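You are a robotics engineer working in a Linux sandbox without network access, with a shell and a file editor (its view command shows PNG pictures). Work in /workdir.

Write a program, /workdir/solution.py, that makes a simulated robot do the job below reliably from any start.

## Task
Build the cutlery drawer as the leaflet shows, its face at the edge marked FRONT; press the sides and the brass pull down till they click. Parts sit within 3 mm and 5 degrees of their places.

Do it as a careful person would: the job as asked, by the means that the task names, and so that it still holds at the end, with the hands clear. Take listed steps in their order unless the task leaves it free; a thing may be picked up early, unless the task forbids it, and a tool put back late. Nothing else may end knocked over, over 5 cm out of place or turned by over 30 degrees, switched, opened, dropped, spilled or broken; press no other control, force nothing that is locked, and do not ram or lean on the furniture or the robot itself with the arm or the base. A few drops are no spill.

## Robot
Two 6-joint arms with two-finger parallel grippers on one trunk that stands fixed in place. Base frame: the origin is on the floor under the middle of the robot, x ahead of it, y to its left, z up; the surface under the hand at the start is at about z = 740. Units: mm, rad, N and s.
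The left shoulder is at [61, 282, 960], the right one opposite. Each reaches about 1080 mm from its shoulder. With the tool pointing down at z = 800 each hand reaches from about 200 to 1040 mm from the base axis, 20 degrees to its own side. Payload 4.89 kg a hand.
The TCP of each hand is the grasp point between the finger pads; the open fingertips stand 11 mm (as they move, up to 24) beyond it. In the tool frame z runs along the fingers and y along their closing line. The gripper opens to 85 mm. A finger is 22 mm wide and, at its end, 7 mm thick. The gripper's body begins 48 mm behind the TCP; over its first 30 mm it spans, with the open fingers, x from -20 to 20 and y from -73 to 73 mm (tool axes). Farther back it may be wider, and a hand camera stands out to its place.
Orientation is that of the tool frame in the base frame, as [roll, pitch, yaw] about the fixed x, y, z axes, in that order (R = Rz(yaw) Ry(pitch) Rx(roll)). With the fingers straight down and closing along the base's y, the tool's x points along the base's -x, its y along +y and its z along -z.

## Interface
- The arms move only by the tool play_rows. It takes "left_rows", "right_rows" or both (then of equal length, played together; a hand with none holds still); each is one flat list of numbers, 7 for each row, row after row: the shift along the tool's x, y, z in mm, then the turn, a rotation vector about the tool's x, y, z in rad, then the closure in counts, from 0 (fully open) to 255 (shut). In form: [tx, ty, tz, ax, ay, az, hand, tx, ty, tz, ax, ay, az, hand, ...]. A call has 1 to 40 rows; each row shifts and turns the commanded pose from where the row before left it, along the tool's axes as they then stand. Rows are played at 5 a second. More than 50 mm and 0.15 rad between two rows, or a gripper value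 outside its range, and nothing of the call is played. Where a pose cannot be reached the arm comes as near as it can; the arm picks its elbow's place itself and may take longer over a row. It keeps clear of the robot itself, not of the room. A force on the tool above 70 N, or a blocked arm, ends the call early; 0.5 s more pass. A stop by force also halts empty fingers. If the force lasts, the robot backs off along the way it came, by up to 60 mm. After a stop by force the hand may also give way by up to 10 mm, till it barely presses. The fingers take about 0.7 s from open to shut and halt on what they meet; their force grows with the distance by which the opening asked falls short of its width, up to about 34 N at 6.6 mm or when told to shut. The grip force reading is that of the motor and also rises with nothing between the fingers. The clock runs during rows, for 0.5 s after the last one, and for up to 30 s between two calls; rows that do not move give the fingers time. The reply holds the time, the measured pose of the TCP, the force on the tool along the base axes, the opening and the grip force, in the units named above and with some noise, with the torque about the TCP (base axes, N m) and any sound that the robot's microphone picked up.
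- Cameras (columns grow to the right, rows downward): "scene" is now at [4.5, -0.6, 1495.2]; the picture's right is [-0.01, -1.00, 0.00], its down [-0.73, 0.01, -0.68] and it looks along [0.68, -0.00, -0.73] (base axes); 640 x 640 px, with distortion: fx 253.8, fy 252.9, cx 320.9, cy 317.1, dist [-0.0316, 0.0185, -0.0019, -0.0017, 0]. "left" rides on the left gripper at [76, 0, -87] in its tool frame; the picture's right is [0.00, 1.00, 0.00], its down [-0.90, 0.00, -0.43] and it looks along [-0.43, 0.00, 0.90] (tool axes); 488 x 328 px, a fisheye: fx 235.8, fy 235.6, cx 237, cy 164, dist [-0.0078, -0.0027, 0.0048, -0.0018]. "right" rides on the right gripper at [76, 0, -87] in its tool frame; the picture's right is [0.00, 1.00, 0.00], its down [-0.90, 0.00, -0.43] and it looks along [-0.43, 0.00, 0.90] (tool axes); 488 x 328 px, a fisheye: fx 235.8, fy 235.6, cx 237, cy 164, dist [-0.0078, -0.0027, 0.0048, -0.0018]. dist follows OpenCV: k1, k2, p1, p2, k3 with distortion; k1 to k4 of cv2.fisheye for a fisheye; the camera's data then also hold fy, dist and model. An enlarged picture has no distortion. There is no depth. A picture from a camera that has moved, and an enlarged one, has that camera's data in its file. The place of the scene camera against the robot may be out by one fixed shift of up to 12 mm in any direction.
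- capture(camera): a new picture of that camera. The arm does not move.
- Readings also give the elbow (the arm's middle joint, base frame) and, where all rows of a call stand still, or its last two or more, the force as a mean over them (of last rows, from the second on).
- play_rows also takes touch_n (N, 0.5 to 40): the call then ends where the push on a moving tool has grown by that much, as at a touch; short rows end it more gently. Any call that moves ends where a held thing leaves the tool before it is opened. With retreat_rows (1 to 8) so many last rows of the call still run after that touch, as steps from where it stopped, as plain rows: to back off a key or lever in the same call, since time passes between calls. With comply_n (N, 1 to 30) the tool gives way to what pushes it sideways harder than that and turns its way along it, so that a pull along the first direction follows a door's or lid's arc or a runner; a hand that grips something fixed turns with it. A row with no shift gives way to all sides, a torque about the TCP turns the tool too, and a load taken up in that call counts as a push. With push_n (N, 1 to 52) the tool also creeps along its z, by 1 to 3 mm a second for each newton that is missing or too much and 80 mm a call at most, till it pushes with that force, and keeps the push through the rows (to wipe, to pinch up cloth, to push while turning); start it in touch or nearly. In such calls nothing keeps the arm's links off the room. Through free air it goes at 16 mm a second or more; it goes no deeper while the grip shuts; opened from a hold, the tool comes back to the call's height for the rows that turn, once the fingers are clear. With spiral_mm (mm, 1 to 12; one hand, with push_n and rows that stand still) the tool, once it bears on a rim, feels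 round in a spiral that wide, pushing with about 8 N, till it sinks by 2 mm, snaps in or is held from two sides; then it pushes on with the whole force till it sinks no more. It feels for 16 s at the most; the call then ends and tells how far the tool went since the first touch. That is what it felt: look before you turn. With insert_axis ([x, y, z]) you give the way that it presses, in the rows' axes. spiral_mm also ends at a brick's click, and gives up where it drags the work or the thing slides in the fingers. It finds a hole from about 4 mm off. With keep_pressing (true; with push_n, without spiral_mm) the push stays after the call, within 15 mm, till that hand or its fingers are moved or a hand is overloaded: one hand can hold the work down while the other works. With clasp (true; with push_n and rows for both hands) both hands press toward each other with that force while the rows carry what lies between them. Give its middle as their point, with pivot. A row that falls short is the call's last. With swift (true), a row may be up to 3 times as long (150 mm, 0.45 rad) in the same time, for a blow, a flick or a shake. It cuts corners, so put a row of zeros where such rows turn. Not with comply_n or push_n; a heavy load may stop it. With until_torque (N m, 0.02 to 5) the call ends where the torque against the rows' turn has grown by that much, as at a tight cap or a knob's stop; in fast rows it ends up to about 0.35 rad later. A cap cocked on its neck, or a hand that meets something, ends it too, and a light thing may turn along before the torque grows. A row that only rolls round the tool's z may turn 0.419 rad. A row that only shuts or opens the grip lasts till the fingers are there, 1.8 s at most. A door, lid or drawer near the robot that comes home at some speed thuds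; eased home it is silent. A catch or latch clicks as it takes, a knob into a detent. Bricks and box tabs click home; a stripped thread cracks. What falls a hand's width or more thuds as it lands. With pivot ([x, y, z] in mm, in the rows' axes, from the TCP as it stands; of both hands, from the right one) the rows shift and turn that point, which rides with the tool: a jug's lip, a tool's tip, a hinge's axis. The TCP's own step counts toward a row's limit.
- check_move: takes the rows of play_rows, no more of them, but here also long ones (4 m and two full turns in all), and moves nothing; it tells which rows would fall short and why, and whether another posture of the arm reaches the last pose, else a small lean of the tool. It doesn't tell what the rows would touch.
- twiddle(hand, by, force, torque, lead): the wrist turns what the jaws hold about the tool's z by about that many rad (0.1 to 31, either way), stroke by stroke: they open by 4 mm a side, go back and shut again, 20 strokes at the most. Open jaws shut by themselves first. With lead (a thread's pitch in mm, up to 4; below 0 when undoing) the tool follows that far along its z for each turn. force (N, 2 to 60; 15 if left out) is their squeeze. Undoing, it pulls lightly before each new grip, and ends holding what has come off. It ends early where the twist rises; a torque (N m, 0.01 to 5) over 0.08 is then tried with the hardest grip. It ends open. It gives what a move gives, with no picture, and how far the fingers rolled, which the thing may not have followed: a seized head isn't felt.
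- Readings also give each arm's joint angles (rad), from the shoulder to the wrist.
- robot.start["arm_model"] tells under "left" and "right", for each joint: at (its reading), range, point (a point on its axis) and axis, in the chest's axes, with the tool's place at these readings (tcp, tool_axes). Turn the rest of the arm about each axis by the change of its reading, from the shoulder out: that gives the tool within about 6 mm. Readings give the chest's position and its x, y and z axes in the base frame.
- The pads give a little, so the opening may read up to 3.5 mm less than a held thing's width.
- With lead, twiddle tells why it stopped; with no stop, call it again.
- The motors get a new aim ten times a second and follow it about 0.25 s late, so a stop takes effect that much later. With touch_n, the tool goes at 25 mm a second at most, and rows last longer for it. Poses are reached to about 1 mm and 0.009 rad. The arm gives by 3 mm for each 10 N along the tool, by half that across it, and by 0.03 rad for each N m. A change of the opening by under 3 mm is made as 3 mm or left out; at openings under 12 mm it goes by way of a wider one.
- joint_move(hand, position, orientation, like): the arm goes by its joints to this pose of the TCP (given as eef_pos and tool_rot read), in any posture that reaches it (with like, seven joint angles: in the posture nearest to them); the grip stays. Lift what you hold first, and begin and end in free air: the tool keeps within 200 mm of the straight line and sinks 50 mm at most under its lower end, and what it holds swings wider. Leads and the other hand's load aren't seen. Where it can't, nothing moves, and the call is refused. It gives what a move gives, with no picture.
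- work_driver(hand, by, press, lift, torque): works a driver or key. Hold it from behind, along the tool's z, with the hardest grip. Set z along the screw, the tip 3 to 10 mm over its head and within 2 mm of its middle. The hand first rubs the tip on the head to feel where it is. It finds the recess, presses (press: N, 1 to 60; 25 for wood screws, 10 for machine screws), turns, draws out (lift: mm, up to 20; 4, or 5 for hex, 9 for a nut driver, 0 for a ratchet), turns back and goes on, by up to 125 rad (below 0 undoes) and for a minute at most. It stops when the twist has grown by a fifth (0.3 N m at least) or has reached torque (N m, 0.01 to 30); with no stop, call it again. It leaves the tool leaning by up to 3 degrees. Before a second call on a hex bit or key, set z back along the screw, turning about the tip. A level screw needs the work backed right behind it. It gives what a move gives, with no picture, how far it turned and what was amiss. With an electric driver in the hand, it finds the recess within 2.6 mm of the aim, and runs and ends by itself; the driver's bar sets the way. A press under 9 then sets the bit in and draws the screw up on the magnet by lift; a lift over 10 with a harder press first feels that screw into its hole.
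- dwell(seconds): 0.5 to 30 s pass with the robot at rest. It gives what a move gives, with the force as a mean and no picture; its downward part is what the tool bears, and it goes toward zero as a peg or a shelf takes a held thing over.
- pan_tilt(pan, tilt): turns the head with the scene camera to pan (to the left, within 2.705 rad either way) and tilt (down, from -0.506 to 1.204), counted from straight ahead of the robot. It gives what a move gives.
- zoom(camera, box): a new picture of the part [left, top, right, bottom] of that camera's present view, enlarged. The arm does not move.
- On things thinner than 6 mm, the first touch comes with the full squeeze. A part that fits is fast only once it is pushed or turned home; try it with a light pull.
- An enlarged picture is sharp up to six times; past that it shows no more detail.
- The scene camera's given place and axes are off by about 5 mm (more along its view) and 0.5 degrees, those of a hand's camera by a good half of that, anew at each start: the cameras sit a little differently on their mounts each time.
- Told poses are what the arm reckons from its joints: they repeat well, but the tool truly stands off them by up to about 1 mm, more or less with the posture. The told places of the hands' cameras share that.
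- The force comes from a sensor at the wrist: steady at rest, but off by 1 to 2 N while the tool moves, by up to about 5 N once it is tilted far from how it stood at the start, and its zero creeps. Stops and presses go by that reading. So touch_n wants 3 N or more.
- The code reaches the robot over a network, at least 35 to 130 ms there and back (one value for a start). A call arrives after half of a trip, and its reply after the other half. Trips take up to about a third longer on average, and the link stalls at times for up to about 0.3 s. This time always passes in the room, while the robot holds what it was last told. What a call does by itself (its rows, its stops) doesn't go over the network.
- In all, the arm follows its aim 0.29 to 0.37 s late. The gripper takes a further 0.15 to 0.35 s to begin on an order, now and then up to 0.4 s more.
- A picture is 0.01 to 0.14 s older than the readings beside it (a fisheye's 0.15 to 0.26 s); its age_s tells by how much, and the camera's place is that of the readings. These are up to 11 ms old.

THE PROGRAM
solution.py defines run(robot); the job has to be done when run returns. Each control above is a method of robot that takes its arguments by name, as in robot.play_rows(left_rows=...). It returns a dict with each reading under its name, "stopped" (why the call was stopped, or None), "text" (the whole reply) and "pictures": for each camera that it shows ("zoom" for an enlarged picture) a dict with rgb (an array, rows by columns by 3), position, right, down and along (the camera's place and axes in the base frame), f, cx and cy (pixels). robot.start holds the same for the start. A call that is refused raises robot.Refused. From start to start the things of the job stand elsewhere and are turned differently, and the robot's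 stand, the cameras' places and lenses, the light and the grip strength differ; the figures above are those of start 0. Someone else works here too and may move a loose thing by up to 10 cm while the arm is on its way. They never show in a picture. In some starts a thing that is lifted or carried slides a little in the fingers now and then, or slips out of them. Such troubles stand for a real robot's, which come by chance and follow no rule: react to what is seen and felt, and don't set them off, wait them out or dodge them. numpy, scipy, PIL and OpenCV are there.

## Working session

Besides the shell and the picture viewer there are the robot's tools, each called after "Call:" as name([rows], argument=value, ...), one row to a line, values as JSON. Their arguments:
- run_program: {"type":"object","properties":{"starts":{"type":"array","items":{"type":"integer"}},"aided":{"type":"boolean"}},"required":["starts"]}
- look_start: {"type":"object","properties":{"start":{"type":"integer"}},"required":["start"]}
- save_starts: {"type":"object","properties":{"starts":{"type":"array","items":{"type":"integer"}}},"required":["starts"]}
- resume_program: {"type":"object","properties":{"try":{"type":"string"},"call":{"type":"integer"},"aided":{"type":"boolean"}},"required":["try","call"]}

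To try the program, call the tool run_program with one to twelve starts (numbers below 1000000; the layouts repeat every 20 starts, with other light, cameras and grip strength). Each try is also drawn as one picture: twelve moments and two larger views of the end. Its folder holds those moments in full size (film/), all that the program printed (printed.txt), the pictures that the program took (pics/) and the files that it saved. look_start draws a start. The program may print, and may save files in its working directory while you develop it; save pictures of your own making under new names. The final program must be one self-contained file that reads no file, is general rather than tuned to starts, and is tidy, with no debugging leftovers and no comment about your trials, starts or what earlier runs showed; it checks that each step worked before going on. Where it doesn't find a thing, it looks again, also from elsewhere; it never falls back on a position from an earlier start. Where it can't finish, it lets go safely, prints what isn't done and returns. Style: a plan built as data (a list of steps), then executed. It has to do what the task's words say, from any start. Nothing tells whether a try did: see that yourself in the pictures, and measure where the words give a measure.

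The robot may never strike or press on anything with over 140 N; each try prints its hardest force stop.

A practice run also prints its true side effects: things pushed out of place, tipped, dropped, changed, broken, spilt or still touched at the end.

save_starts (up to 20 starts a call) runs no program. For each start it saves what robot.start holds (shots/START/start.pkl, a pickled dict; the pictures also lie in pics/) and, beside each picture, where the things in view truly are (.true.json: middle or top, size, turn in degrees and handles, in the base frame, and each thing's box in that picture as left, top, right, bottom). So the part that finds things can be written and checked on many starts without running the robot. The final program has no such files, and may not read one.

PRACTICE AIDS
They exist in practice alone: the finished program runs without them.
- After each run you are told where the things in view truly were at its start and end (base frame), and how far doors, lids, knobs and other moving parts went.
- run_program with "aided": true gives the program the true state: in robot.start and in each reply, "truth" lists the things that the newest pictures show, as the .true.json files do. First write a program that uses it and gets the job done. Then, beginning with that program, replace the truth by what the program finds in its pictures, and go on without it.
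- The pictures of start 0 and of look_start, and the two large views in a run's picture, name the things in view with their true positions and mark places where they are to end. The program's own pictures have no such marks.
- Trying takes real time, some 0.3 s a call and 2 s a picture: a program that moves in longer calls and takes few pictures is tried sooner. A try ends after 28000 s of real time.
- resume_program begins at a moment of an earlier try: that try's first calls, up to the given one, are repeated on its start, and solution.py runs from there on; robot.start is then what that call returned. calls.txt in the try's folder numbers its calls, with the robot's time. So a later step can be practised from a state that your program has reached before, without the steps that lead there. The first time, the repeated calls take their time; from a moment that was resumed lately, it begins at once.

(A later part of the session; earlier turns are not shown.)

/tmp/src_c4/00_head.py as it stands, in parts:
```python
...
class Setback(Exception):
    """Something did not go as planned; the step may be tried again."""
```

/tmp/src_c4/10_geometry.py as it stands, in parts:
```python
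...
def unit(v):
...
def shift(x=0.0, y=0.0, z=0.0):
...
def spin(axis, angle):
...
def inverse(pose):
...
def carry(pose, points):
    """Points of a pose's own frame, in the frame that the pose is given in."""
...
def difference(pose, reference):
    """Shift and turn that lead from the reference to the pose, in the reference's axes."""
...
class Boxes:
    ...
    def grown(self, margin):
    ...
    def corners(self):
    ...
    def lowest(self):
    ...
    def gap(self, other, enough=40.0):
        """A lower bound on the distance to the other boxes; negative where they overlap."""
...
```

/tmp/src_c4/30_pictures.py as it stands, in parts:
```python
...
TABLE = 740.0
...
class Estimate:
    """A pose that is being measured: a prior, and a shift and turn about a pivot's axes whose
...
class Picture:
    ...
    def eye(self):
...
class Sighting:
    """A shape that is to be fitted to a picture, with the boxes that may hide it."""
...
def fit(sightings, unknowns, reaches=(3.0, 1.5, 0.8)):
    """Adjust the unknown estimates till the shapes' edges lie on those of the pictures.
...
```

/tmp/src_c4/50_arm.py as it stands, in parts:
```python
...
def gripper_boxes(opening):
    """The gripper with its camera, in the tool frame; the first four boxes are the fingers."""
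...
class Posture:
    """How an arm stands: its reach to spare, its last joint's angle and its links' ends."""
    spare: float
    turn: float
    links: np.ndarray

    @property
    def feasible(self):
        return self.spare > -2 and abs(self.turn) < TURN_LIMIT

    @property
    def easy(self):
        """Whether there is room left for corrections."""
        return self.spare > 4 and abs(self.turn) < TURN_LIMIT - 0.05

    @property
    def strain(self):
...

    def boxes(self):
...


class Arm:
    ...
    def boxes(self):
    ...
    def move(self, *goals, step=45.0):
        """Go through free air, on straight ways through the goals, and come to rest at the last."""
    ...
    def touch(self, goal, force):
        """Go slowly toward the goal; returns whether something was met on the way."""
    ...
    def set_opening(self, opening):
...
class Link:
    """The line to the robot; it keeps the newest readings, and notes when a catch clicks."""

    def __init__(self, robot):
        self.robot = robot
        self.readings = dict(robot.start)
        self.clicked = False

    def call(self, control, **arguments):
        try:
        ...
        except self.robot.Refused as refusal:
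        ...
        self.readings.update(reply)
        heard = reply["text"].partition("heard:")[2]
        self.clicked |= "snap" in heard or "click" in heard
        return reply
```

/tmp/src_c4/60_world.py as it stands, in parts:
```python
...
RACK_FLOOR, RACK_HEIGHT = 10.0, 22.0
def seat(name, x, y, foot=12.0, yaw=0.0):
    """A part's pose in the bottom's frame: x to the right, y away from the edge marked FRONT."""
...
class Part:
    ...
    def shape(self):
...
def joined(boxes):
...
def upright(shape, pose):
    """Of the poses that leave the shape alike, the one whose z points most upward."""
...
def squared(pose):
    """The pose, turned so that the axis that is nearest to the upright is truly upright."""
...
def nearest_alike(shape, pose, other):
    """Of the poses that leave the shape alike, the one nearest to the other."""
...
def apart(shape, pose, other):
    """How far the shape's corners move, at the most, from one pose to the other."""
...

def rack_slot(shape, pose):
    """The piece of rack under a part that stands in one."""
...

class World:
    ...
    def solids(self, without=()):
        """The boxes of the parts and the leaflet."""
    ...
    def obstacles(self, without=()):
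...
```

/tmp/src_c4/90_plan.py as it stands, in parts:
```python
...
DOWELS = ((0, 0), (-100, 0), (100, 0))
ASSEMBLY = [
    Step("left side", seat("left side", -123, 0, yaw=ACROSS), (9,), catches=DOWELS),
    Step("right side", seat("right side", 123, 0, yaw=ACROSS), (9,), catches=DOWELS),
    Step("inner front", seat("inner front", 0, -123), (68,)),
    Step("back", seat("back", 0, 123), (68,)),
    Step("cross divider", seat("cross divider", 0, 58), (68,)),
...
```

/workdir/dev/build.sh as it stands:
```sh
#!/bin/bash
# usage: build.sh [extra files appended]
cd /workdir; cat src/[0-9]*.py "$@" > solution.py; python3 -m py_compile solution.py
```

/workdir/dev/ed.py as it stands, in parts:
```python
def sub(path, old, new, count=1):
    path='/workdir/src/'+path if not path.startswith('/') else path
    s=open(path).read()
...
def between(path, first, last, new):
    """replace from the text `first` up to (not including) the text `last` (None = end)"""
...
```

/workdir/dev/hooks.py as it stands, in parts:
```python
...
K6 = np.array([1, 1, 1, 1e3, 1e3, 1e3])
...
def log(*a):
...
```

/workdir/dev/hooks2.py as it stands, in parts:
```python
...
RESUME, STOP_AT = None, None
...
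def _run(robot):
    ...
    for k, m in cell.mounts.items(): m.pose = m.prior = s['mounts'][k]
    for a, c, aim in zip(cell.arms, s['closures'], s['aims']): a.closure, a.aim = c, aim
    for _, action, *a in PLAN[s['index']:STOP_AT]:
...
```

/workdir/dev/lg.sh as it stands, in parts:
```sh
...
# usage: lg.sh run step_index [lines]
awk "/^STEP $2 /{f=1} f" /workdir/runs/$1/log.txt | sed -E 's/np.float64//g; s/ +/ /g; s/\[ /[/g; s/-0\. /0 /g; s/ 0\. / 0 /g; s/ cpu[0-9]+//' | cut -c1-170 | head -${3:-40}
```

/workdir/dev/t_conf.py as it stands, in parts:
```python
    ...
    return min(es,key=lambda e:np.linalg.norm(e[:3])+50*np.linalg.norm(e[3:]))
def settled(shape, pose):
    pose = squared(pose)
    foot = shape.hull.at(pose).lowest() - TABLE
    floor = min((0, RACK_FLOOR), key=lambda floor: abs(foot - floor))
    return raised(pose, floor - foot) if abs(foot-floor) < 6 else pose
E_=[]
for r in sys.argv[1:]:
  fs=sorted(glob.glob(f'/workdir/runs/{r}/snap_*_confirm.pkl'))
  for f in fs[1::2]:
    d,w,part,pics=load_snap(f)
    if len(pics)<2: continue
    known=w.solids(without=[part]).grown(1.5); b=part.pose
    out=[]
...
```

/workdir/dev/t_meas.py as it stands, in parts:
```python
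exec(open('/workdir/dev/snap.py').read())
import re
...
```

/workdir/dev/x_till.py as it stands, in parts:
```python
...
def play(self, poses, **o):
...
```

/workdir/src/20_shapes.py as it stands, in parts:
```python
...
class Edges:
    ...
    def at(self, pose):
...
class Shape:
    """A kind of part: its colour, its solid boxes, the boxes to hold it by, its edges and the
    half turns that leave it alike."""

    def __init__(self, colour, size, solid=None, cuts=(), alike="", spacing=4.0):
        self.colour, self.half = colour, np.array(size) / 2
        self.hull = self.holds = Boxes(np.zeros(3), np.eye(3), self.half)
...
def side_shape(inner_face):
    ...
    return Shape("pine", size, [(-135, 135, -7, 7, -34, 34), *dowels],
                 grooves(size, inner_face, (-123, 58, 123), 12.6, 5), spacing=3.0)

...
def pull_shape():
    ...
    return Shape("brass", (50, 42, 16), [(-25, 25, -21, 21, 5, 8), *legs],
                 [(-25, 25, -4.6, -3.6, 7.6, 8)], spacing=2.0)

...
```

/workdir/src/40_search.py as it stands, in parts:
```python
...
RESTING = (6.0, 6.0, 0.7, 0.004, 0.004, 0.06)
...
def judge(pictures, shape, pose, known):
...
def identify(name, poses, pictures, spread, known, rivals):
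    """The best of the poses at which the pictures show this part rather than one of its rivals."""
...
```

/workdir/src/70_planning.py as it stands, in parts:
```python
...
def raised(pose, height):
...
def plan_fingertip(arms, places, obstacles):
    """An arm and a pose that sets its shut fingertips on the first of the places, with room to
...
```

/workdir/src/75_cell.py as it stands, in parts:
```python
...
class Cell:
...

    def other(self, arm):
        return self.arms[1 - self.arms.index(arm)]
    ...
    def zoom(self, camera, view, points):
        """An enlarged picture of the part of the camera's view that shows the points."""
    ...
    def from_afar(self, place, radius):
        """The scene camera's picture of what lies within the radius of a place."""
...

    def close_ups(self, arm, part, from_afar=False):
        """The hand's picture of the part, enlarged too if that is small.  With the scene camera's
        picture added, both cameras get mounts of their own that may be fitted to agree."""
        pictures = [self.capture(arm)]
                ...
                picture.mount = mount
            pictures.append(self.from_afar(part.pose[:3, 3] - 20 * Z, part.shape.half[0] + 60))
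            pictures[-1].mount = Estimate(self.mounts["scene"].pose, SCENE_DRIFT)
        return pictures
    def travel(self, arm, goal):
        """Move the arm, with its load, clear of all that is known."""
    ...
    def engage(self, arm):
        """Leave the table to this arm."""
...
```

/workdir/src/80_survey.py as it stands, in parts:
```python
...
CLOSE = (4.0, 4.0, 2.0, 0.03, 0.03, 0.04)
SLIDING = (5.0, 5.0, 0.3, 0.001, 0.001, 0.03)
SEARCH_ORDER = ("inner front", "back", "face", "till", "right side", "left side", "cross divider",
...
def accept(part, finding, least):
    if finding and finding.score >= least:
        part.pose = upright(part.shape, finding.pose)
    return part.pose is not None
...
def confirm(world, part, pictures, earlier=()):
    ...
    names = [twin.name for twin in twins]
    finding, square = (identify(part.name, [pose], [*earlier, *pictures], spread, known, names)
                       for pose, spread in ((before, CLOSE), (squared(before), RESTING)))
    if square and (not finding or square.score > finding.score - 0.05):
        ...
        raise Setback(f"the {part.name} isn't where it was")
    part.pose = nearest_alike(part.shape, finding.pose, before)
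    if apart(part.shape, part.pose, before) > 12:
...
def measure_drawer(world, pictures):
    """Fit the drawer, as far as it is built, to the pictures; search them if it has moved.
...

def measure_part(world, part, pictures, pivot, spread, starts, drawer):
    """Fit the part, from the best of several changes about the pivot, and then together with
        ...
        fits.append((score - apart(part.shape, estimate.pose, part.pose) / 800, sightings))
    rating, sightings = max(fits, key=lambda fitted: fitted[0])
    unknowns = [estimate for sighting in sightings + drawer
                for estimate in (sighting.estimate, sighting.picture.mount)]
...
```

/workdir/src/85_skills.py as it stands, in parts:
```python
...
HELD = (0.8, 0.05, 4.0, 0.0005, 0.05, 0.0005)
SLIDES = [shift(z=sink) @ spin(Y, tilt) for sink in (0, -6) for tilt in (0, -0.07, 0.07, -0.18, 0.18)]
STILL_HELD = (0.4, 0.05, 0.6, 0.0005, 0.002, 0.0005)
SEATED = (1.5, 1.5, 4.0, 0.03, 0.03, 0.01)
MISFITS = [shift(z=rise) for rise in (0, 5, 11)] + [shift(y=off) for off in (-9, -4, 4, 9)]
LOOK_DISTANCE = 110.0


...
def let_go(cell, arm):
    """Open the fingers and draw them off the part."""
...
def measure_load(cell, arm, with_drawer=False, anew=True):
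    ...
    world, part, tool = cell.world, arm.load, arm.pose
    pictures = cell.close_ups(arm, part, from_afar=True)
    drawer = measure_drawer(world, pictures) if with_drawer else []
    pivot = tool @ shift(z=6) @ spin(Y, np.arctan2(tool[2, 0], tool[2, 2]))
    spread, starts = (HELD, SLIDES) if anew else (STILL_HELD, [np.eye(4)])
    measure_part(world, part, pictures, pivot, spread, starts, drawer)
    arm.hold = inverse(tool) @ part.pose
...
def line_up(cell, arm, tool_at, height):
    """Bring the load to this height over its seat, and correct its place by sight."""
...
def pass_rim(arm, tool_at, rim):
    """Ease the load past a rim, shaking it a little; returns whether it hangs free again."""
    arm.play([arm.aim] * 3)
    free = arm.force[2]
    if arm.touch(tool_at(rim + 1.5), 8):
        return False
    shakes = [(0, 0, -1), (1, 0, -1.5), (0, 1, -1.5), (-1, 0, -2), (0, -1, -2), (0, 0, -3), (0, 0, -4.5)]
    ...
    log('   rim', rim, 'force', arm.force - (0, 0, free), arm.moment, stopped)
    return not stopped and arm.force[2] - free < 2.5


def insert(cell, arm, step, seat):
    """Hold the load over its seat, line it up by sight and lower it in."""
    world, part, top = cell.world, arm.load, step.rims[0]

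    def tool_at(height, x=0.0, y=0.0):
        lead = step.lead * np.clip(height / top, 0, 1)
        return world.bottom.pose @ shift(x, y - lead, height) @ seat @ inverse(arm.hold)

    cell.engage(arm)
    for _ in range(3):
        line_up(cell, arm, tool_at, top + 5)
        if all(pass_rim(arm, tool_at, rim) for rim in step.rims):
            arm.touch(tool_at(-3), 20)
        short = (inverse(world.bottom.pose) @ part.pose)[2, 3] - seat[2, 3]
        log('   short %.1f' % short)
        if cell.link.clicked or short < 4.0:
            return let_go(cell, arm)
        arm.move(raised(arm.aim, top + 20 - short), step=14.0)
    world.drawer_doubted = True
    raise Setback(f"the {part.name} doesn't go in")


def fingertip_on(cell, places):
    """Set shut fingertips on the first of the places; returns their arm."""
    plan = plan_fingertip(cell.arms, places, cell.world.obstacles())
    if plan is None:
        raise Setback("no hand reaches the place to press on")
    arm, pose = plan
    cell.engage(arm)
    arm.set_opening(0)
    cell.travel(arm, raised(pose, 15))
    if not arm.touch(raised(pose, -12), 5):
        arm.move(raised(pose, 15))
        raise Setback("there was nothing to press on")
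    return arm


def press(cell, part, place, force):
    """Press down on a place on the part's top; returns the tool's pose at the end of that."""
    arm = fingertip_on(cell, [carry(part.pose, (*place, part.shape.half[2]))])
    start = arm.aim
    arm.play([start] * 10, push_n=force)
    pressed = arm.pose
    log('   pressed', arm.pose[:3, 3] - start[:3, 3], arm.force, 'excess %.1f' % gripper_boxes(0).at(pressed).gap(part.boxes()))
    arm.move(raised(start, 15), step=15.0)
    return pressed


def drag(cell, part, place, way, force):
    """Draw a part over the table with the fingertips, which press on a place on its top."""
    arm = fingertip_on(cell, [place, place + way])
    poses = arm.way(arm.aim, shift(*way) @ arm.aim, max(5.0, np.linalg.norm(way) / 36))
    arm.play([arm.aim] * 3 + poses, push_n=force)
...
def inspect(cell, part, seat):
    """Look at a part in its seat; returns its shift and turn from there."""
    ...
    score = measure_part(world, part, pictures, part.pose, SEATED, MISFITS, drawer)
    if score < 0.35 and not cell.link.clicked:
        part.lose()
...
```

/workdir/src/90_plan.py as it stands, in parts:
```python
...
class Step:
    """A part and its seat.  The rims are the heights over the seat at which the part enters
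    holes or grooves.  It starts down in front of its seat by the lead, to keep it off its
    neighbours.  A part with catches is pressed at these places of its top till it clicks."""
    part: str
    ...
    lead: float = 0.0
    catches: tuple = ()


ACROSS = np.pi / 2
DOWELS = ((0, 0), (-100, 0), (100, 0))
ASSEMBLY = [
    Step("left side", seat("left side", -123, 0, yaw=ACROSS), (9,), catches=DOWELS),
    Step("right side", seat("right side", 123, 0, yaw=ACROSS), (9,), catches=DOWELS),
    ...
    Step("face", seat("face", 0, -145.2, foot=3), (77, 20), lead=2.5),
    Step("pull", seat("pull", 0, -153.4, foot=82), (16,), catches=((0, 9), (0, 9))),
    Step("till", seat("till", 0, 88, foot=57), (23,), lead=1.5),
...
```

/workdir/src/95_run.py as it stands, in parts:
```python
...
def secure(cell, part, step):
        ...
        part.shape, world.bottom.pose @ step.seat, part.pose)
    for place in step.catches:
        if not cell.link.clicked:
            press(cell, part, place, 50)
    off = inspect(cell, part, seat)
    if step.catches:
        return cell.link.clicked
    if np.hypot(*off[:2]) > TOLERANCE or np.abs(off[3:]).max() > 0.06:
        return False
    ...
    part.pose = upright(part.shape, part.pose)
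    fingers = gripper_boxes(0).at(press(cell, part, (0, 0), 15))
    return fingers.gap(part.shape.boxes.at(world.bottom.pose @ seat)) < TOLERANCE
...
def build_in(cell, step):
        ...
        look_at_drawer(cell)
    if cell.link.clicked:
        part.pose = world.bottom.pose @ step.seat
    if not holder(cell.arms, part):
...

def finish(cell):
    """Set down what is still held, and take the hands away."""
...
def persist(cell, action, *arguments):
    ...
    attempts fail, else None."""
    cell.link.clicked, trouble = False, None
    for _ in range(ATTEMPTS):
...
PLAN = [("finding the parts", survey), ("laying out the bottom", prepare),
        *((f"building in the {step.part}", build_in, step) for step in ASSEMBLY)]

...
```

View /workdir/runs/016_start50/film.png

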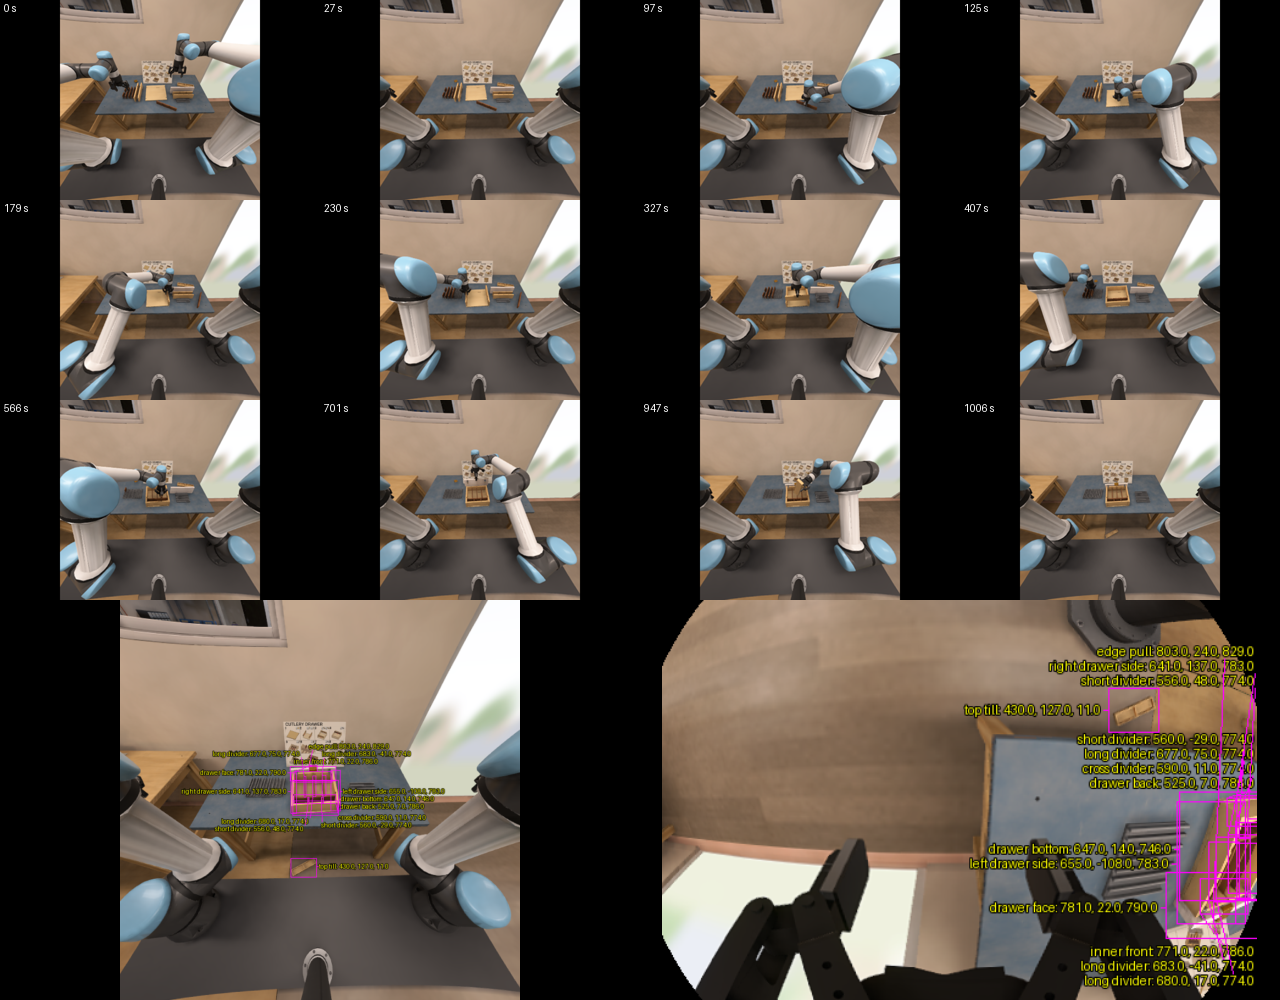

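```bash
cd /workdir && cat > /tmp/e.py <<'E'
import sys; sys.path.insert(0,'/workdir/dev')
from ed import *
S='/workdir/src/'
# catches belong to the shapes
sub(S+'20_shapes.py','''    """A kind of part: its colour, its solid boxes, the boxes to hold it by, its edges and the
    half turns that leave it alike."""

    def __init__(self, colour, size, solid=None, cuts=(), alike="", spacing=4.0):
        self.colour, self.half = colour, np.array(size) / 2''','''    """A kind of part: its colour, its solid boxes, the boxes to hold it by, its edges, the half
    turns that leave it alike and, if it clicks home, the places on its top to press on."""

    def __init__(self, colour, size, solid=None, cuts=(), alike="", spacing=4.0, catches=()):
        self.colour, self.half, self.catches = colour, np.array(size) / 2, catches''')
sub(S+'20_shapes.py','''12.6, 5), spacing=3.0)''','''12.6, 5), spacing=3.0,
                 catches=((0, 0), (-100, 0), (100, 0)))''')
sub(S+'20_shapes.py','''7.6, 8)], spacing=2.0)''','''7.6, 8)], spacing=2.0, catches=((0, 9), (0, 7)))''')
sub(S+'90_plan.py','''keep it off its
    neighbours.  A part with catches is pressed at these places of its top till it clicks."""''','''keep it off its
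    neighbours."""''')
sub(S+'90_plan.py','''    catches: tuple = ()
''','')
sub(S+'90_plan.py','''DOWELS = ((0, 0), (-100, 0), (100, 0))
''','')
t=open(S+'90_plan.py').read().replace(', catches=DOWELS','').replace(', catches=((0, 9), (0, 9))',''); open(S+'90_plan.py','w').write(t)
# link
sub(S+'50_arm.py','''and notes when a catch clicks."""''','''and counts the catches that hold."""''')
sub(S+'50_arm.py','self.clicked = False','self.latched = 0')
sub(S+'50_arm.py','''        heard = reply["text"].partition("heard:")[2]
        self.clicked |= "snap" in heard or "click" in heard
''','''        heard = reply["text"].partition("heard:")[2].partition("\\n")[0]
        self.latched += heard.count("snap") + heard.count("click") - heard.count("pop")
''')
sub(S+'75_cell.py','''    def other(self, arm):''','''    @property
    def clicked(self):
        """Whether a part that isn't counted as built in yet has clicked home."""
        return self.link.latched > sum(bool(part.shape.catches) for part in self.world.built)

    def other(self, arm):''')
sub(S+'75_cell.py','''    def close_ups(self, arm, part, from_afar=False):
        """The hand's picture of the part, enlarged too if that is small.  With the scene camera's
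        picture added, both cameras get mounts of their own that may be fitted to agree."""''','''    def close_ups(self, arm, part, from_afar=()):
        """The hand's picture of the part, enlarged too if that is small.  Where the scene camera's
        picture of some parts is added, both cameras get mounts that may be fitted to agree."""''')
sub(S+'75_cell.py','''            pictures.append(self.from_afar(part.pose[:3, 3] - 20 * Z, part.shape.half[0] + 60))
''','''            corners = joined(each.boxes() for each in from_afar).grown(15).corners()
            pictures.append(self.zoom("scene", self.overview, corners.reshape(-1, 3)))
''')
# settle
sub(S+'60_world.py','''def rack_slot(shape, pose):''','''def settled(shape, pose):
    """The pose, set squarely on the table or in a rack if it nearly is, and never too low."""
    square = squared(pose)
    rests = [shift(z=TABLE + floor - shape.hull.at(square).lowest()) @ square
             for floor in (0, RACK_FLOOR)]
    rest = min(rests, key=lambda rest: apart(shape, rest, pose))
    if apart(shape, rest, pose) < 5.5:
        return rest
    return shift(z=max(0, TABLE - shape.boxes.at(pose).lowest())) @ pose


def rack_slot(shape, pose):''')
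sub(S+'80_survey.py','part.pose = upright(part.shape, finding.pose)','part.pose = upright(part.shape, settled(part.shape, finding.pose))')
sub(S+'80_survey.py','''SLIDING = (''','''STANDING = (6.0, 6.0, 0.05, 0.002, 0.002, 0.06)
SLIDING = (''')
sub(S+'80_survey.py','''    finding, square = (identify(part.name, [pose], [*earlier, *pictures], spread, known, names)
                       for pose, spread in ((before, CLOSE), (squared(before), RESTING)))''','''    starts = (before, CLOSE), (settled(part.shape, squared(before)), STANDING)
    finding, square = (identify(part.name, [pose], [*earlier, *pictures], spread, known, names)
                       for pose, spread in starts)''')
sub(S+'80_survey.py','nearest_alike(part.shape, finding.pose, before)','nearest_alike(part.shape, settled(part.shape, finding.pose), before)')
between(S+'80_survey.py','def measure_part(','    rating, sightings = max(fits, key=lambda fitted: fitted[0])\n','''def measure_part(world, part, pictures, pivot, spread, rounds, drawer):
    """Fit the part, in each round from the best of several changes about the pivot, and then
    together with the drawer's sightings and the cameras' mounts.  Returns how well the pictures
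    bear it out."""
    known, best = world.solids(without=[part]).grown(0.5), part.pose
    for changes in rounds:
        fits = []
        for change in changes:
            estimate = Estimate(pivot @ change @ inverse(pivot) @ best, spread, pivot)
            sightings = [Sighting(picture, part.shape, estimate, known) for picture in pictures]
            fit(sightings, [estimate])
            score = judge(pictures, part.shape, estimate.pose, known).score
            fits.append((score - apart(part.shape, estimate.pose, part.pose) / 800, sightings))
        rating, sightings = max(fits, key=lambda fitted: fitted[0])
        best = sightings[0].estimate.pose
''')
E
python3 /tmp/e.py; cat dev/ed.py; tail -24 src/80_survey.py
```

```text
def sub(path, old, new, count=1):
    path='/workdir/src/'+path if not path.startswith('/') else path
    s=open(path).read()
    assert old in s, (path, old[:60])
    open(path,'w').write(s.replace(old,new,count))
def between(path, first, last, new):
    """replace from the text `first` up to (not including) the text `last` (None = end)"""
    path='/workdir/src/'+path if not path.startswith('/') else path
    s=open(path).read(); a=s.index(first); b=s.index(last,a+1) if last else len(s)
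    open(path,'w').write(s[:a]+new+s[b:])
    """Fit the part, in each round from the best of several changes about the pivot, and then
    together with the drawer's sightings and the cameras' mounts.  Returns how well the pictures
    bear it out."""
    known, best = world.solids(without=[part]).grown(0.5), part.pose
    for changes in rounds:
        fits = []
        for change in changes:
            estimate = Estimate(pivot @ change @ inverse(pivot) @ best, spread, pivot)
            sightings = [Sighting(picture, part.shape, estimate, known) for picture in pictures]
            fit(sightings, [estimate])
            score = judge(pictures, part.shape, estimate.pose, known).score
            fits.append((score - apart(part.shape, estimate.pose, part.pose) / 800, sightings))
        rating, sightings = max(fits, key=lambda fitted: fitted[0])
        best = sightings[0].estimate.pose
    rating, sightings = max(fits, key=lambda fitted: fitted[0])
    unknowns = [estimate for sighting in sightings + drawer
                for estimate in (sighting.estimate, sighting.picture.mount)]
    fit(sightings + drawer, list(dict.fromkeys(unknowns)), (1.5, 0.8))
    part.pose = sightings[0].estimate.pose
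    if drawer:
        world.set_drawer(level(drawer[0].estimate.pose))
    return rating
```

```bash
cd /workdir && cat > /tmp/e.py <<'E'
import sys; sys.path.insert(0,'/workdir/dev')
from ed import *
sub('80_survey.py','''        best = sightings[0].estimate.pose
    rating, sightings = max(fits, key=lambda fitted: fitted[0])
''','''        best = sightings[0].estimate.pose
''')
between('85_skills.py','HELD = ','STILL_HELD','''HELD = (1.5, 0.05, 4.0, 0.0005, 0.05, 0.0005)
SLIDES = [[shift(z=sink) @ spin(Y, tilt) for sink in (0, -6) for tilt in (0, -0.07, 0.07, -0.18, 0.18)],
          [shift(along) for along in (0, -2.5, 2.5)]]
''')
sub('85_skills.py','''MISFITS = [shift(z=rise) for rise in (0, 5, 11)] + [shift(y=off) for off in (-9, -4, 4, 9)]
LOOK_DISTANCE = 110.0
''','''MISFITS = [[shift(z=rise) for rise in (0, 5, 11)] + [shift(y=off) for off in (-9, -4, 4, 9)]]
NUDGES = ((0, 0), (0, 0), (0, 1.5), (0, -1.5), (2, 0), (-2, 0))
LOOK_DISTANCE = 110.0
GIVE = 0.26
FIRM, GENTLE = (12, 22, 32, 42, 50, 54, 54), (10, 15)
''')
sub('85_skills.py','''    pictures = cell.close_ups(arm, part, from_afar=True)
    drawer = measure_drawer(world, pictures) if with_drawer else []''','''    pictures = cell.close_ups(arm, part, [part, *world.built] if with_drawer else [part])
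    drawer = measure_drawer(world, pictures) if with_drawer else []''')
sub('85_skills.py','''    spread, starts = (HELD, SLIDES) if anew else (STILL_HELD, [np.eye(4)])
    measure_part(world, part, pictures, pivot, spread, starts, drawer)''','''    spread, rounds = (HELD, SLIDES) if anew else (STILL_HELD, [[np.eye(4)]])
    measure_part(world, part, pictures, pivot, spread, rounds, drawer)''')
sub('85_skills.py','''    free = arm.force[2]
''','''    free = arm.force[2]
    log('   reach', (difference(arm.pose, arm.aim) * K6).round(1))
''')
sub('85_skills.py','arm.force[2] - free < 2.5','arm.force[2] - free < 1.4')
between('85_skills.py','def insert(','def drag(','''def insert(cell, arm, step, seat):
    """Hold the load over its seat, line it up by sight and lower it in.  If it catches on a rim,
    try again, later also a little aside."""
    world, part, top = cell.world, arm.load, step.rims[0]

    def tool_at(height, x=0.0, y=0.0):
        over = shift(x, y - step.lead * np.clip(height / top, 0, 1), height)
        return world.bottom.pose @ over @ seat @ shift(*nudge) @ inverse(arm.hold)

    cell.engage(arm)
    for nudge in NUDGES:
        line_up(cell, arm, tool_at, top + 5)
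        if all(pass_rim(arm, tool_at, rim) for rim in step.rims):
            arm.touch(tool_at(-3), 20 if part.shape.catches else 10)
        short = (inverse(world.bottom.pose) @ part.pose)[2, 3] - seat[2, 3]
        log('   short %.1f' % short, nudge)
        if cell.clicked or short < min(top / 2, 6.5):
            return let_go(cell, arm)
        arm.move(raised(arm.aim, top + 20 - short), step=14.0)
    world.drawer_doubted = True
    raise Setback(f"the {part.name} doesn't go in")


def fingertip_on(cell, places):
    """Set shut fingertips on the first of the places; returns their arm and its force reading
    from before the touch."""
    plan = plan_fingertip(cell.arms, places, cell.world.obstacles())
    if plan is None:
        raise Setback("no hand reaches the place to press on")
    arm, pose = plan
    cell.engage(arm)
    arm.set_opening(0)
    cell.travel(arm, raised(pose, 15))
    free = arm.force
    if not arm.touch(raised(pose, -12), 5):
        arm.move(raised(pose, 15))
        raise Setback("there was nothing to press on")
    return arm, free


def press(cell, part, place, forces):
    """Press on a place on the part's top with one force after the other, till something clicks.
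    The push is aimed into the bottom, so as not to lever the drawer.  Returns the tool's pose."""
    bottom, point = cell.world.bottom.pose, carry(part.pose, (*place, part.shape.half[2]))
    foot = carry(bottom, np.clip(carry(inverse(bottom), point), -123, 123) * (1, 1, 0))
    arm, free = fingertip_on(cell, [point])
    start, latched = arm.aim, cell.link.latched
    for force in forces:
        excess = arm.force - free - force * unit(point - foot)
        if arm.play([shift(*(GIVE * excess)) @ arm.aim] * 3) or cell.link.latched != latched:
            break
        log('   pressing', arm.pose[:3, 3] - start[:3, 3], arm.force - free, 'wanted', force * unit(point - foot))
    pressed = arm.pose
    log('   pressed', arm.pose[:3, 3] - start[:3, 3], arm.force - free, 'excess %.1f' % gripper_boxes(0).at(pressed).gap(part.boxes()))
    arm.move(start, raised(start, 15), step=15.0)
    return pressed


def click_home(cell, parts):
    """Press on those of the parts that have catches till all of them hold; returns whether they do."""
    parts = [part for part in parts if part.shape.catches]
    for part, place in ((part, place) for part in parts for place in part.shape.catches):
        if cell.link.latched < len(parts):
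            press(cell, part, place, FIRM)
    return cell.link.latched >= len(parts)


''')
sub('85_skills.py','arm = fingertip_on(cell, [place, place + way])','arm, _ = fingertip_on(cell, [place, place + way])')
sub('85_skills.py','''    pictures = cell.close_ups(arm, part, from_afar=True)
    drawer = measure_drawer(world, pictures)
    part.pose''','''    pictures = cell.close_ups(arm, part, [part, *world.built])
    drawer = measure_drawer(world, pictures)
    part.pose''')
sub('85_skills.py','not cell.link.clicked:','not cell.clicked:')
sub('95_run.py','''    for place in step.catches:
        if not cell.link.clicked:
            press(cell, part, place, 50)
    off = inspect(cell, part, seat)
    if step.catches:
        return cell.link.clicked
''','''    fast = click_home(cell, [part, *world.built])
    off = inspect(cell, part, seat)
    if part.shape.catches:
        return fast
''')
sub('95_run.py','press(cell, part, (0, 0), 15)','press(cell, part, (0, 0), GENTLE)')
sub('95_run.py','    if cell.link.clicked:\n','    if cell.clicked:\n')
sub('95_run.py','cell.link.clicked, trouble = False, None','trouble = None')
sub('/workdir/dev/hooks2.py',"    for a, c, aim in zip(cell.arms","    cell.link.latched = sum(bool(p.shape.catches) for p in w.built)\n    for a, c, aim in zip(cell.arms")
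E
python3 /tmp/e.py; cat dev/x_till.py; grep -n 'STEP 1[2-4]' runs/016_start50/log.txt runs/016_start73/log.txt
```

```text
RESUME=('016_start73',14)
_play=Arm.play
def play(self, poses, **o):
    r=_play(self, poses, **o)
    c=CELL[0]; B=c.world.bottom.pose
    if np.linalg.norm(self.pose[:3,3]-carry(B,(0,88,90)))<45:
        c.link.call('capture',camera=self.side)
        T=[(P,t) for n,P,t in true_parts(_truth()) if n=='till']
        log('     ~', o, 'tool', carry(inverse(B),self.pose[:3,3]).round(1), 'F', self.force, 'open', self.opening, 'till', T and (carry(inverse(B),T[0][0][:3,3]).round(1), T[0][1].get('tilt')))
    return r
Arm.play=play
runs/016_start50/log.txt:211:STEP 12 #390 face
runs/016_start50/log.txt:230:STEP 13 #421 pull
runs/016_start50/log.txt:253:STEP 14 #466 till
runs/016_start73/log.txt:250:STEP 12 #428 face
runs/016_start73/log.txt:269:STEP 13 #458 pull
runs/016_start73/log.txt:304:STEP 14 #517 till
```

```bash
cd /workdir && cat > /tmp/e.py <<'E'
import sys; sys.path.insert(0,'/workdir/dev')
from ed import *
sub('95_run.py','''def finish(cell):''','''def check_catches(cell):
    if not click_home(cell, cell.world.built):
        raise Setback("not all catches were heard to click")


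def finish(cell):''')
sub('95_run.py','''step) for step in ASSEMBLY)]''','''step) for step in ASSEMBLY),
        ("making sure of the catches", check_catches)]''')
E
python3 /tmp/e.py; echo "RESUME=('016_start50',13)" > dev/x_pull.py; bash dev/build.sh dev/hooks.py dev/hooks2.py dev/x_pull.py; python3 -c "exec(open('dev/common.py').read())"
```

```text
(no output)
```

Call:
resume_program(try="016_start50", call=421, aided=true)

```text
start 50: the program ran to its end; ended at 860 s after 85 calls; force stops 0; side effects: none; picture: runs/019_start50/film.png
truly, at the start (base frame, mm): drawer bottom middle [736.0, 31.0, 746.0], turned 93.0 degrees; inner front middle [625.0, -295.0, 784.0], turned -90.0 degrees; drawer back middle [670.0, -295.0, 784.0], turned -90.0 degrees; cross divider middle [508.0, -86.0, 762.0], turned 63.0 degrees; long divider middle [715.0, 310.0, 772.0], turned 0.0 degrees; long divider middle [715.0, 348.0, 772.0], turned 0.0 degrees; long divider middle [715.0, 386.0, 772.0], turned 0.0 degrees; short divider middle [669.0, 424.0, 772.0], turned 0.0 degrees; short divider middle [761.0, 424.0, 772.0], turned 0.0 degrees; drawer face middle [732.0, -295.0, 797.0], turned -90.0 degrees; top till middle [864.0, -386.0, 751.0], turned -105.0 degrees; left drawer side middle [715.0, 269.0, 779.0], turned -90.0 degrees; right drawer side middle [715.0, 225.0, 779.0], turned -90.0 degrees; edge pull middle [973.0, 335.0, 748.0], turned -147.0 degrees
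truly, at the end (base frame, mm): drawer bottom middle [647.0, 15.0, 746.0], turned 93.0 degrees; inner front middle [770.0, 22.0, 786.0], turned 93.0 degrees; drawer back middle [524.0, 7.0, 786.0], turned 93.0 degrees; cross divider middle [590.0, 11.0, 774.0], turned 93.0 degrees; long divider middle [683.0, -41.0, 774.0], turned 4.0 degrees; long divider middle [677.0, 75.0, 774.0], turned 4.0 degrees; long divider middle [680.0, 17.0, 774.0], turned 4.0 degrees; short divider middle [560.0, -29.0, 774.0], turned 3.0 degrees; short divider middle [554.0, 48.0, 774.0], turned 3.0 degrees; drawer face middle [781.0, 23.0, 790.0], turned 93.0 degrees; top till middle [560.0, 10.0, 808.0], turned -86.0 degrees; left drawer side middle [654.0, -108.0, 782.0], turned 93.0 degrees; right drawer side middle [640.0, 137.0, 782.0], turned 93.0 degrees; edge pull middle [802.0, 24.0, 829.0], turned 93.0 degrees
```

```bash
cd /workdir && cut -c1-170 runs/019_start50/log.txt | sed 's/np.float64//g'
```

```text
STEP 13 #421 pull
[716s #421 cpu1] build_in pull
[716s #421 cpu2] pick  pull
   scores ((0.74), (0.74))
   confirm [-1.4 -0.  -0.5 -3.6 -9.9 -0. ] err [ 0.3 -1.   0.   0.  -0.   5.5]
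   scores ((0.76), (0.77))
   confirm [-0.1  0.1  0.  -0.  -0.  -0.2] err [ 0.1 -0.9  0.   0.  -0.   5.3]
transfer left 1.284974614677404
[740s #435 cpu2] insert left pull 
   drawer 0.62
   part 0.73 [  0.8  -0.    0.2   0.  -29.2   0. ] err [  0.5   0.5  -0.1  -1.5 -29.2   4.9] drawer [-0.3 -0.5  0.3] err [ 0.1 -1.1 -0.1]
   drawer 0.62
   part 0.72 [ 0.8  0.   0.3  0.  -2.2  0.1] err [ 0.7  0.2  1.  -0.5 -3.4  5. ] drawer [ 0.3 -0.1  0.4] err [ 0.4 -1.1  0. ]
   reach [-0.  -0.8  0.4  1.7 -3.6  3.4]
   rim 16 force [ 0.6 -0.2  0.1] [ 0.03 -0.02  0.  ] None
   short 1.4 (0, 0)
[770s #451 cpu12] secure pull pull
[770s #451 cpu12] press pull  
   pressing [-0.5  0.1 -0.1] [ 2.  -0.1  4.1] wanted [ 2.68  0.16 11.7 ]
   pressing [-0.4  0.  -0.4] [ 1.1  0.4 12.4] wanted [ 4.91  0.3  21.44]
   pressing [-0.7 -0.2 -0.7] [ 4.   0.5 18. ] wanted [ 7.14  0.43 31.19]
   call 458 play_rows |  | heard snap
   pressed [-0.5 -0.1 -1.8] [ 6.7  0.8 27.9] excess -2.3
[783s #459 cpu12] inspect pull 
   drawer 0.66
   part 0.76 [-0.4 -1.1 -1.2  3.4  8.1  1.3] err [ 0.2  0.5 -0.2  3.4  8.1  8.1] drawer [-0.4  1.  -0.8] err [ 0.  -0.2 -0.1]
   off [-0.2 -1.2 -1.2  3.4  8.1  0.6]
STEP 14 #463 till
[784s #463 cpu18] build_in till
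[784s #463 cpu18] pick  till
   scores ((0.93), (0.93))
   confirm [-0.3  0.3 -0.1 -2.7  2.   3. ] err [-0.9 -0.8  0.   0.   0.   4.7]
   scores ((0.51), (0.04))
SETBACK the till isn't where it was
[804s #471 cpu19] get_clear
[807s #473 cpu19] build_in till
[807s #473 cpu19] find till
[807s #473 cpu19] look_for till 
   found [((0.1), -176), ((0.91), 428), ((0.91), 428)]
   at [ 887.36 -436.16  751.04] up [-0.  0.  1.] err [-0.6 -0.8  0.   1.6  0.5  7.8]
[811s #478 cpu26] pick  till
   scores ((0.94), (0.94))
   confirm [-0.3  0.5  0.  -0.  -0.  -0. ] err [-0.9 -0.3  0.  -0.   0.   7.8]
   scores ((0.91), (0.88))
   confirm [-0.   0.3  0.  -0.  -0.   0.4] err [-1.  -0.   0.  -0.   0.   8.2]
transfer right 0.0535269215201952
[830s #487 cpu27] insert right till 
   drawer 0.72
   part 0.85 [-0.   0.7 -0.3  1.   0.2 -0.4] err [-0.   0.6 -0.2 -2.   1.8  8.5] drawer [-0.1  0.3 -0.3] err [-0.1  0.1  0. ]
   drawer 0.83
   part 0.84 [-0.  -0.1 -0.2 -0.   0.   0. ] err [-0.  -0.2 -0.1 -1.   0.7 -7.6] drawer [-0.4 -0.2 -0.5] err [-0.4 -0.1  0.1]
   reach [ 0.   0.6 -0.1 -0.7  1.  -3.1]
   rim 23 force [ 0.3 -0.8 -0.1] [0.11 0.04 0.04] None
   short -0.9 (0, 0)
[858s #503 cpu29] secure till till
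[858s #503 cpu29] inspect till 
   drawer 0.79
   part 0.89 [-0.5  0.8 -0.9  3.2 -1.7  3.1] err [-0.6 -0.5 -0.9  3.2 -1.7 -7.9] drawer [0.7 0.7 0.8] err [0.2 0.6 0. ]
   off [-0.6  0.9 -1.   3.2 -1.7  2. ]
STEP 15 #506 
end 860 506 cpu 30.170175506
```

```bash
cd /workdir && cat > /tmp/e.py <<'E'
import sys; sys.path.insert(0,'/workdir/dev')
from ed import *
between('85_skills.py','def press(','    pressed = arm.pose','''def press(cell, part, place, force):
    """Press on a place on the part's top, harder and harder up to the force or till it clicks.
    The push is aimed into the bottom, so as not to lever the drawer.  Returns the tool's pose."""
    bottom, point = cell.world.bottom.pose, carry(part.pose, (*place, part.shape.half[2]))
    foot = carry(bottom, np.clip(carry(inverse(bottom), point), -123, 123) * (1, 1, 0))
    arm, free = fingertip_on(cell, [point])
    start, latched = arm.aim, cell.link.latched
    for _ in range(12):
        push = arm.force - free
        wanted = min(push[2] + 20, force + 7) * unit(point - foot)
        log('   pressing', arm.pose[:3, 3] - start[:3, 3], arm.aim[:3, 3] - start[:3, 3], push, 'wanted', wanted)
        if (push[2] > force or cell.link.latched != latched
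                or arm.play([shift(*(GIVE * (push - wanted))) @ arm.aim] * 3)):
            break
''')
sub('85_skills.py','FIRM, GENTLE = (12, 22, 32, 42, 50, 54, 54), (10, 15)','FIRM, GENTLE = 50.0, 12.0')
E
python3 /tmp/e.py; cat > dev/x_pull.py <<'E'
RESUME=('016_start50',13); STOP_AT=14
_ch=click_home
def click_home(cell,parts):
    r=_ch(cell,parts)
    press(cell,parts[0],(0,9),FIRM); press(cell,parts[0],(0,7),FIRM)
    for p in parts[1:]:
        if p.shape.catches: press(cell,p,(100,0),FIRM); press(cell,p,(0,0),FIRM)
    return r
E
bash dev/build.sh dev/hooks.py dev/hooks2.py dev/x_pull.py
```

```text
(no output)
```

Call:
resume_program(try="016_start50", call=421)

```text
start 50: the program ran to its end; ended at 873 s after 103 calls; force stops 0; side effects: none; picture: runs/020_start50/film.png
truly, at the start (base frame, mm): drawer bottom middle [736.0, 31.0, 746.0], turned 93.0 degrees; inner front middle [625.0, -295.0, 784.0], turned -90.0 degrees; drawer back middle [670.0, -295.0, 784.0], turned -90.0 degrees; cross divider middle [508.0, -86.0, 762.0], turned 63.0 degrees; long divider middle [715.0, 310.0, 772.0], turned 0.0 degrees; long divider middle [715.0, 348.0, 772.0], turned 0.0 degrees; long divider middle [715.0, 386.0, 772.0], turned 0.0 degrees; short divider middle [669.0, 424.0, 772.0], turned 0.0 degrees; short divider middle [761.0, 424.0, 772.0], turned 0.0 degrees; drawer face middle [732.0, -295.0, 797.0], turned -90.0 degrees; top till middle [864.0, -386.0, 751.0], turned -105.0 degrees; left drawer side middle [715.0, 269.0, 779.0], turned -90.0 degrees; right drawer side middle [715.0, 225.0, 779.0], turned -90.0 degrees; edge pull middle [973.0, 335.0, 748.0], turned -147.0 degrees
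truly, at the end (base frame, mm): drawer bottom middle [646.0, 14.0, 746.0], turned 93.0 degrees; inner front middle [770.0, 22.0, 786.0], turned 93.0 degrees; drawer back middle [524.0, 7.0, 786.0], turned 93.0 degrees; cross divider middle [589.0, 11.0, 774.0], turned 93.0 degrees; long divider middle [683.0, -42.0, 774.0], turned 4.0 degrees; long divider middle [676.0, 74.0, 774.0], turned 4.0 degrees; long divider middle [680.0, 17.0, 774.0], turned 4.0 degrees; short divider middle [559.0, -30.0, 774.0], turned 3.0 degrees; short divider middle [554.0, 48.0, 774.0], turned 3.0 degrees; drawer face middle [780.0, 22.0, 790.0], turned 93.0 degrees; top till middle [864.0, -386.0, 751.0], turned -105.0 degrees; left drawer side middle [654.0, -109.0, 782.0], turned 93.0 degrees; right drawer side middle [639.0, 137.0, 782.0], turned 93.0 degrees; edge pull middle [801.0, 23.0, 829.0], turned 93.0 degrees; leaflet middle [1020.0, 9.0, 873.0], turned -90.0 degrees
```

```bash
cd /workdir && grep -E 'press|call|SETB' runs/020_start50/log.txt | cut -c1-150
```

```text
[767s #452 cpu10] press pull  
   pressing [0. 0. 0.] [0. 0. 0.] [0.  0.2 2.1] wanted [ 5.14  0.31 21.49]
   pressing [-0.2  0.  -0.3] [-1.38  0.   -5.01] [1.2 0.5 9.5] wanted [ 6.86  0.42 28.69]
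   pressing [-0.5  0.  -0.5] [ -2.86  -0.   -10.01] [ 3.8  0.8 16.7] wanted [ 8.53  0.52 35.69]
   pressing [-0.7 -0.1 -0.7] [ -4.05   0.12 -14.92] [ 5.8  0.7 23.6] wanted [10.13  0.62 42.4 ]
   call 459 play_rows |  | heard snap
   pressing [-0.5 -0.4 -1.8] [ -5.14   0.14 -19.82] [ 8.  -0.1 29.9] wanted [11.6   0.71 48.53]
   pressed [-0.5 -0.4 -1.8] [ 8.  -0.1 29.9] excess -1.8
[780s #460 cpu11] press pull  
   pressing [0. 0. 0.] [0. 0. 0.] [0.  0.6 1. ] wanted [ 4.88  0.3  20.42]
   pressing [-0.2  0.1 -0.2] [-1.23  0.12 -5.1 ] [ 1.8 -1.4  8.8] wanted [ 6.69  0.41 28.01]
   pressing [-0.5  0.  -0.4] [ -2.51  -0.37 -10.09] [ 5.   0.5 17.4] wanted [ 8.69  0.53 36.37]
   pressing [-0.5  0.  -0.5] [ -3.44  -0.34 -14.99] [ 3.3  1.7 26.1] wanted [10.72  0.65 44.83]
   pressing [-0.7  0.1 -0.3] [ -5.38  -0.08 -19.88] [ 6.2  1.6 31.8] wanted [12.04  0.73 50.38]
   pressing [-1.1  0.1 -0.4] [ -6.92   0.12 -24.67] [10.3  1.2 40.1] wanted [13.25  0.81 55.43]
   pressing [-1.2  0.2 -0.4] [ -7.65   0.27 -28.67] [ 9.6 -0.3 46.7] wanted [13.25  0.81 55.43]
   pressing [-1.6 -0.1 -0.7] [ -8.64  -0.   -30.97] [10.3  2.  49.9] wanted [13.25  0.81 55.43]
   pressing [-1.9  0.  -0.7] [ -9.37   0.34 -32.36] [12.4 -0.4 52.8] wanted [13.25  0.81 55.43]
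   pressed [-1.9  0.  -0.7] [12.4 -0.4 52.8] excess -2.1
[796s #471 cpu11] press pull  
   pressing [0. 0. 0.] [0. 0. 0.] [0.  0.4 1.5] wanted [ 5.42  0.33 20.8 ]
   pressing [-0.5  0.  -0.1] [-1.39 -0.02 -5.  ] [ 3.8 -0.5  8.5] wanted [ 7.18  0.44 27.58]
   pressing [-0.3  0.  -0.3] [ -2.27  -0.3  -10.  ] [ 2.9  2.7 17.5] wanted [ 9.45  0.57 36.28]
   pressing [-0.5 -0.1 -0.2] [ -4.01   0.25 -14.91] [ 5.8  1.2 23.3] wanted [10.92  0.66 41.9 ]
   pressing [-0.6 -0.1 -0.3] [ -5.32   0.44 -19.71] [ 7.6  1.2 31.6] wanted [13.01  0.79 49.93]
   pressing [-0.8 -0.1 -0.4] [ -6.72   0.52 -24.51] [ 8.   1.3 40.1] wanted [14.37  0.87 55.15]
   pressing [-1.2  0.  -0.6] [ -8.32   0.58 -28.42] [11.6  1.1 46.2] wanted [14.37  0.87 55.15]
   pressing [-1.3  0.  -0.6] [ -9.02   0.62 -30.72] [10.8  1.5 49.5] wanted [14.37  0.87 55.15]
   pressing [-1.6  0.  -0.6] [ -9.93   0.75 -32.22] [12.9  1.3 51.1] wanted [14.37  0.87 55.15]
   pressed [-1.6  0.  -0.6] [12.9  1.3 51.1] excess -2.1
[812s #482 cpu12] press left side  
   pressing [0. 0. 0.] [0. 0. 0.] [-0.7  0.7  1.3] wanted [ 0.   0.  21.3]
   pressing [ 0.   0.1 -0.1] [-0.15  0.22 -5.2 ] [-2.3 -0.6 10.3] wanted [ 0.   0.  30.3]
   pressing [-0.1  0.1 -0.2] [ -0.71   0.04 -10.4 ] [-1.5  0.7 20.2] wanted [ 0.   0.  40.2]
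   pressing [-0.1  0.1 -0.3] [ -1.07   0.22 -15.6 ] [-3.6  2.7 30.7] wanted [ 0.   0.  50.7]
   pressing [-0.2  0.  -0.4] [ -2.01   0.96 -20.8 ] [-3.7  4.8 42.7] wanted [ 0.  0. 57.]
   pressing [-0.3  0.2 -0.4] [ -2.92   2.22 -24.51] [-1.9  0.1 47.7] wanted [ 0.  0. 57.]
   pressing [-0.4  0.2 -0.4] [ -3.43   2.24 -26.91] [-0.3  0.5 53.5] wanted [ 0.  0. 57.]
   pressed [-0.4  0.2 -0.4] [-0.3  0.5 53.5] excess 0.1
[827s #491 cpu12] press left side  
   pressing [0. 0. 0.] [0. 0. 0.] [ 0.4 -0.1  1.4] wanted [ 0.  -0.  21.4]
   pressing [ 0.   0.1 -0.1] [ 0.08 -0.   -5.2 ] [-2.2  2.3 10.4] wanted [ 0.  -0.  30.4]
   pressing [ 0.   0.1 -0.1] [ -0.45   0.6  -10.4 ] [-1.3  3.3 19.2] wanted [ 0.  -0.  39.2]
   pressing [ 0.   0.2 -0.2] [ -0.75   1.46 -15.59] [-2.9  2.  28.5] wanted [ 0.  -0.  48.5]
   pressing [-0.1  0.3 -0.2] [ -1.49   1.99 -20.79] [-2.1  0.9 39.5] wanted [ 0. -0. 57.]
   pressing [-0.1  0.2 -0.3] [ -2.09   2.19 -25.39] [-3.8  2.2 47.3] wanted [ 0. -0. 57.]
   pressing [-0.1  0.2 -0.3] [ -3.12   2.75 -27.88] [-2.8  2.7 52.7] wanted [ 0. -0. 57.]
   pressed [-0.1  0.2 -0.3] [-2.8  2.7 52.7] excess 0.2
[842s #501 cpu13] press right side  
   pressing [0. 0. 0.] [0. 0. 0.] [0.  0.  1.1] wanted [ 0.   0.  21.1]
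   pressing [-0.1  0.  -0.1] [-0.01 -0.01 -5.2 ] [-2.7  1.4 12.1] wanted [ 0.   0.  32.1]
   pressing [-0.1  0.  -0.2] [ -0.73   0.37 -10.4 ] [-5.4  2.7 24.2] wanted [ 0.   0.  44.2]
   pressing [-0.2  0.1 -0.3] [ -2.16   1.11 -15.6 ] [-3.4  0.9 34.7] wanted [ 0.   0.  54.7]
   pressing [-0.3  0.1 -0.3] [ -3.08   1.38 -20.8 ] [-4.4  2.3 48.4] wanted [ 0.  0. 57.]
   pressing [-0.3  0.1 -0.4] [ -4.2    1.94 -23.  ] [-2.5 -0.1 52.4] wanted [ 0.  0. 57.]
   pressed [-0.3  0.1 -0.4] [-2.5 -0.1 52.4] excess 0.2
[856s #510 cpu14] press right side  
   pressing [0. 0. 0.] [0. 0. 0.] [0.6 0.  1. ] wanted [ 0.  0. 21.]
   pressing [0.  0.1 0. ] [ 0.12  0.   -5.2 ] [-2.1  1.2 11.5] wanted [ 0.   0.  31.5]
   pressing [ 0.   0.1 -0.1] [ -0.4    0.33 -10.4 ] [-4.9  2.3 22.4] wanted [ 0.   0.  42.4]
   pressing [-0.1  0.1 -0.1] [ -1.67   0.98 -15.61] [-2.1  0.1 32.5] wanted [ 0.   0.  52.5]
   pressing [-0.1  0.1 -0.2] [ -2.26   1.   -20.81] [-5.1  1.5 45.4] wanted [ 0.  0. 57.]
   pressing [-0.2  0.1 -0.2] [ -3.6    1.34 -23.82] [-1.7  1.4 50.7] wanted [ 0.  0. 57.]
   pressed [-0.2  0.1 -0.2] [-1.7  1.4 50.7] excess 0.2
```

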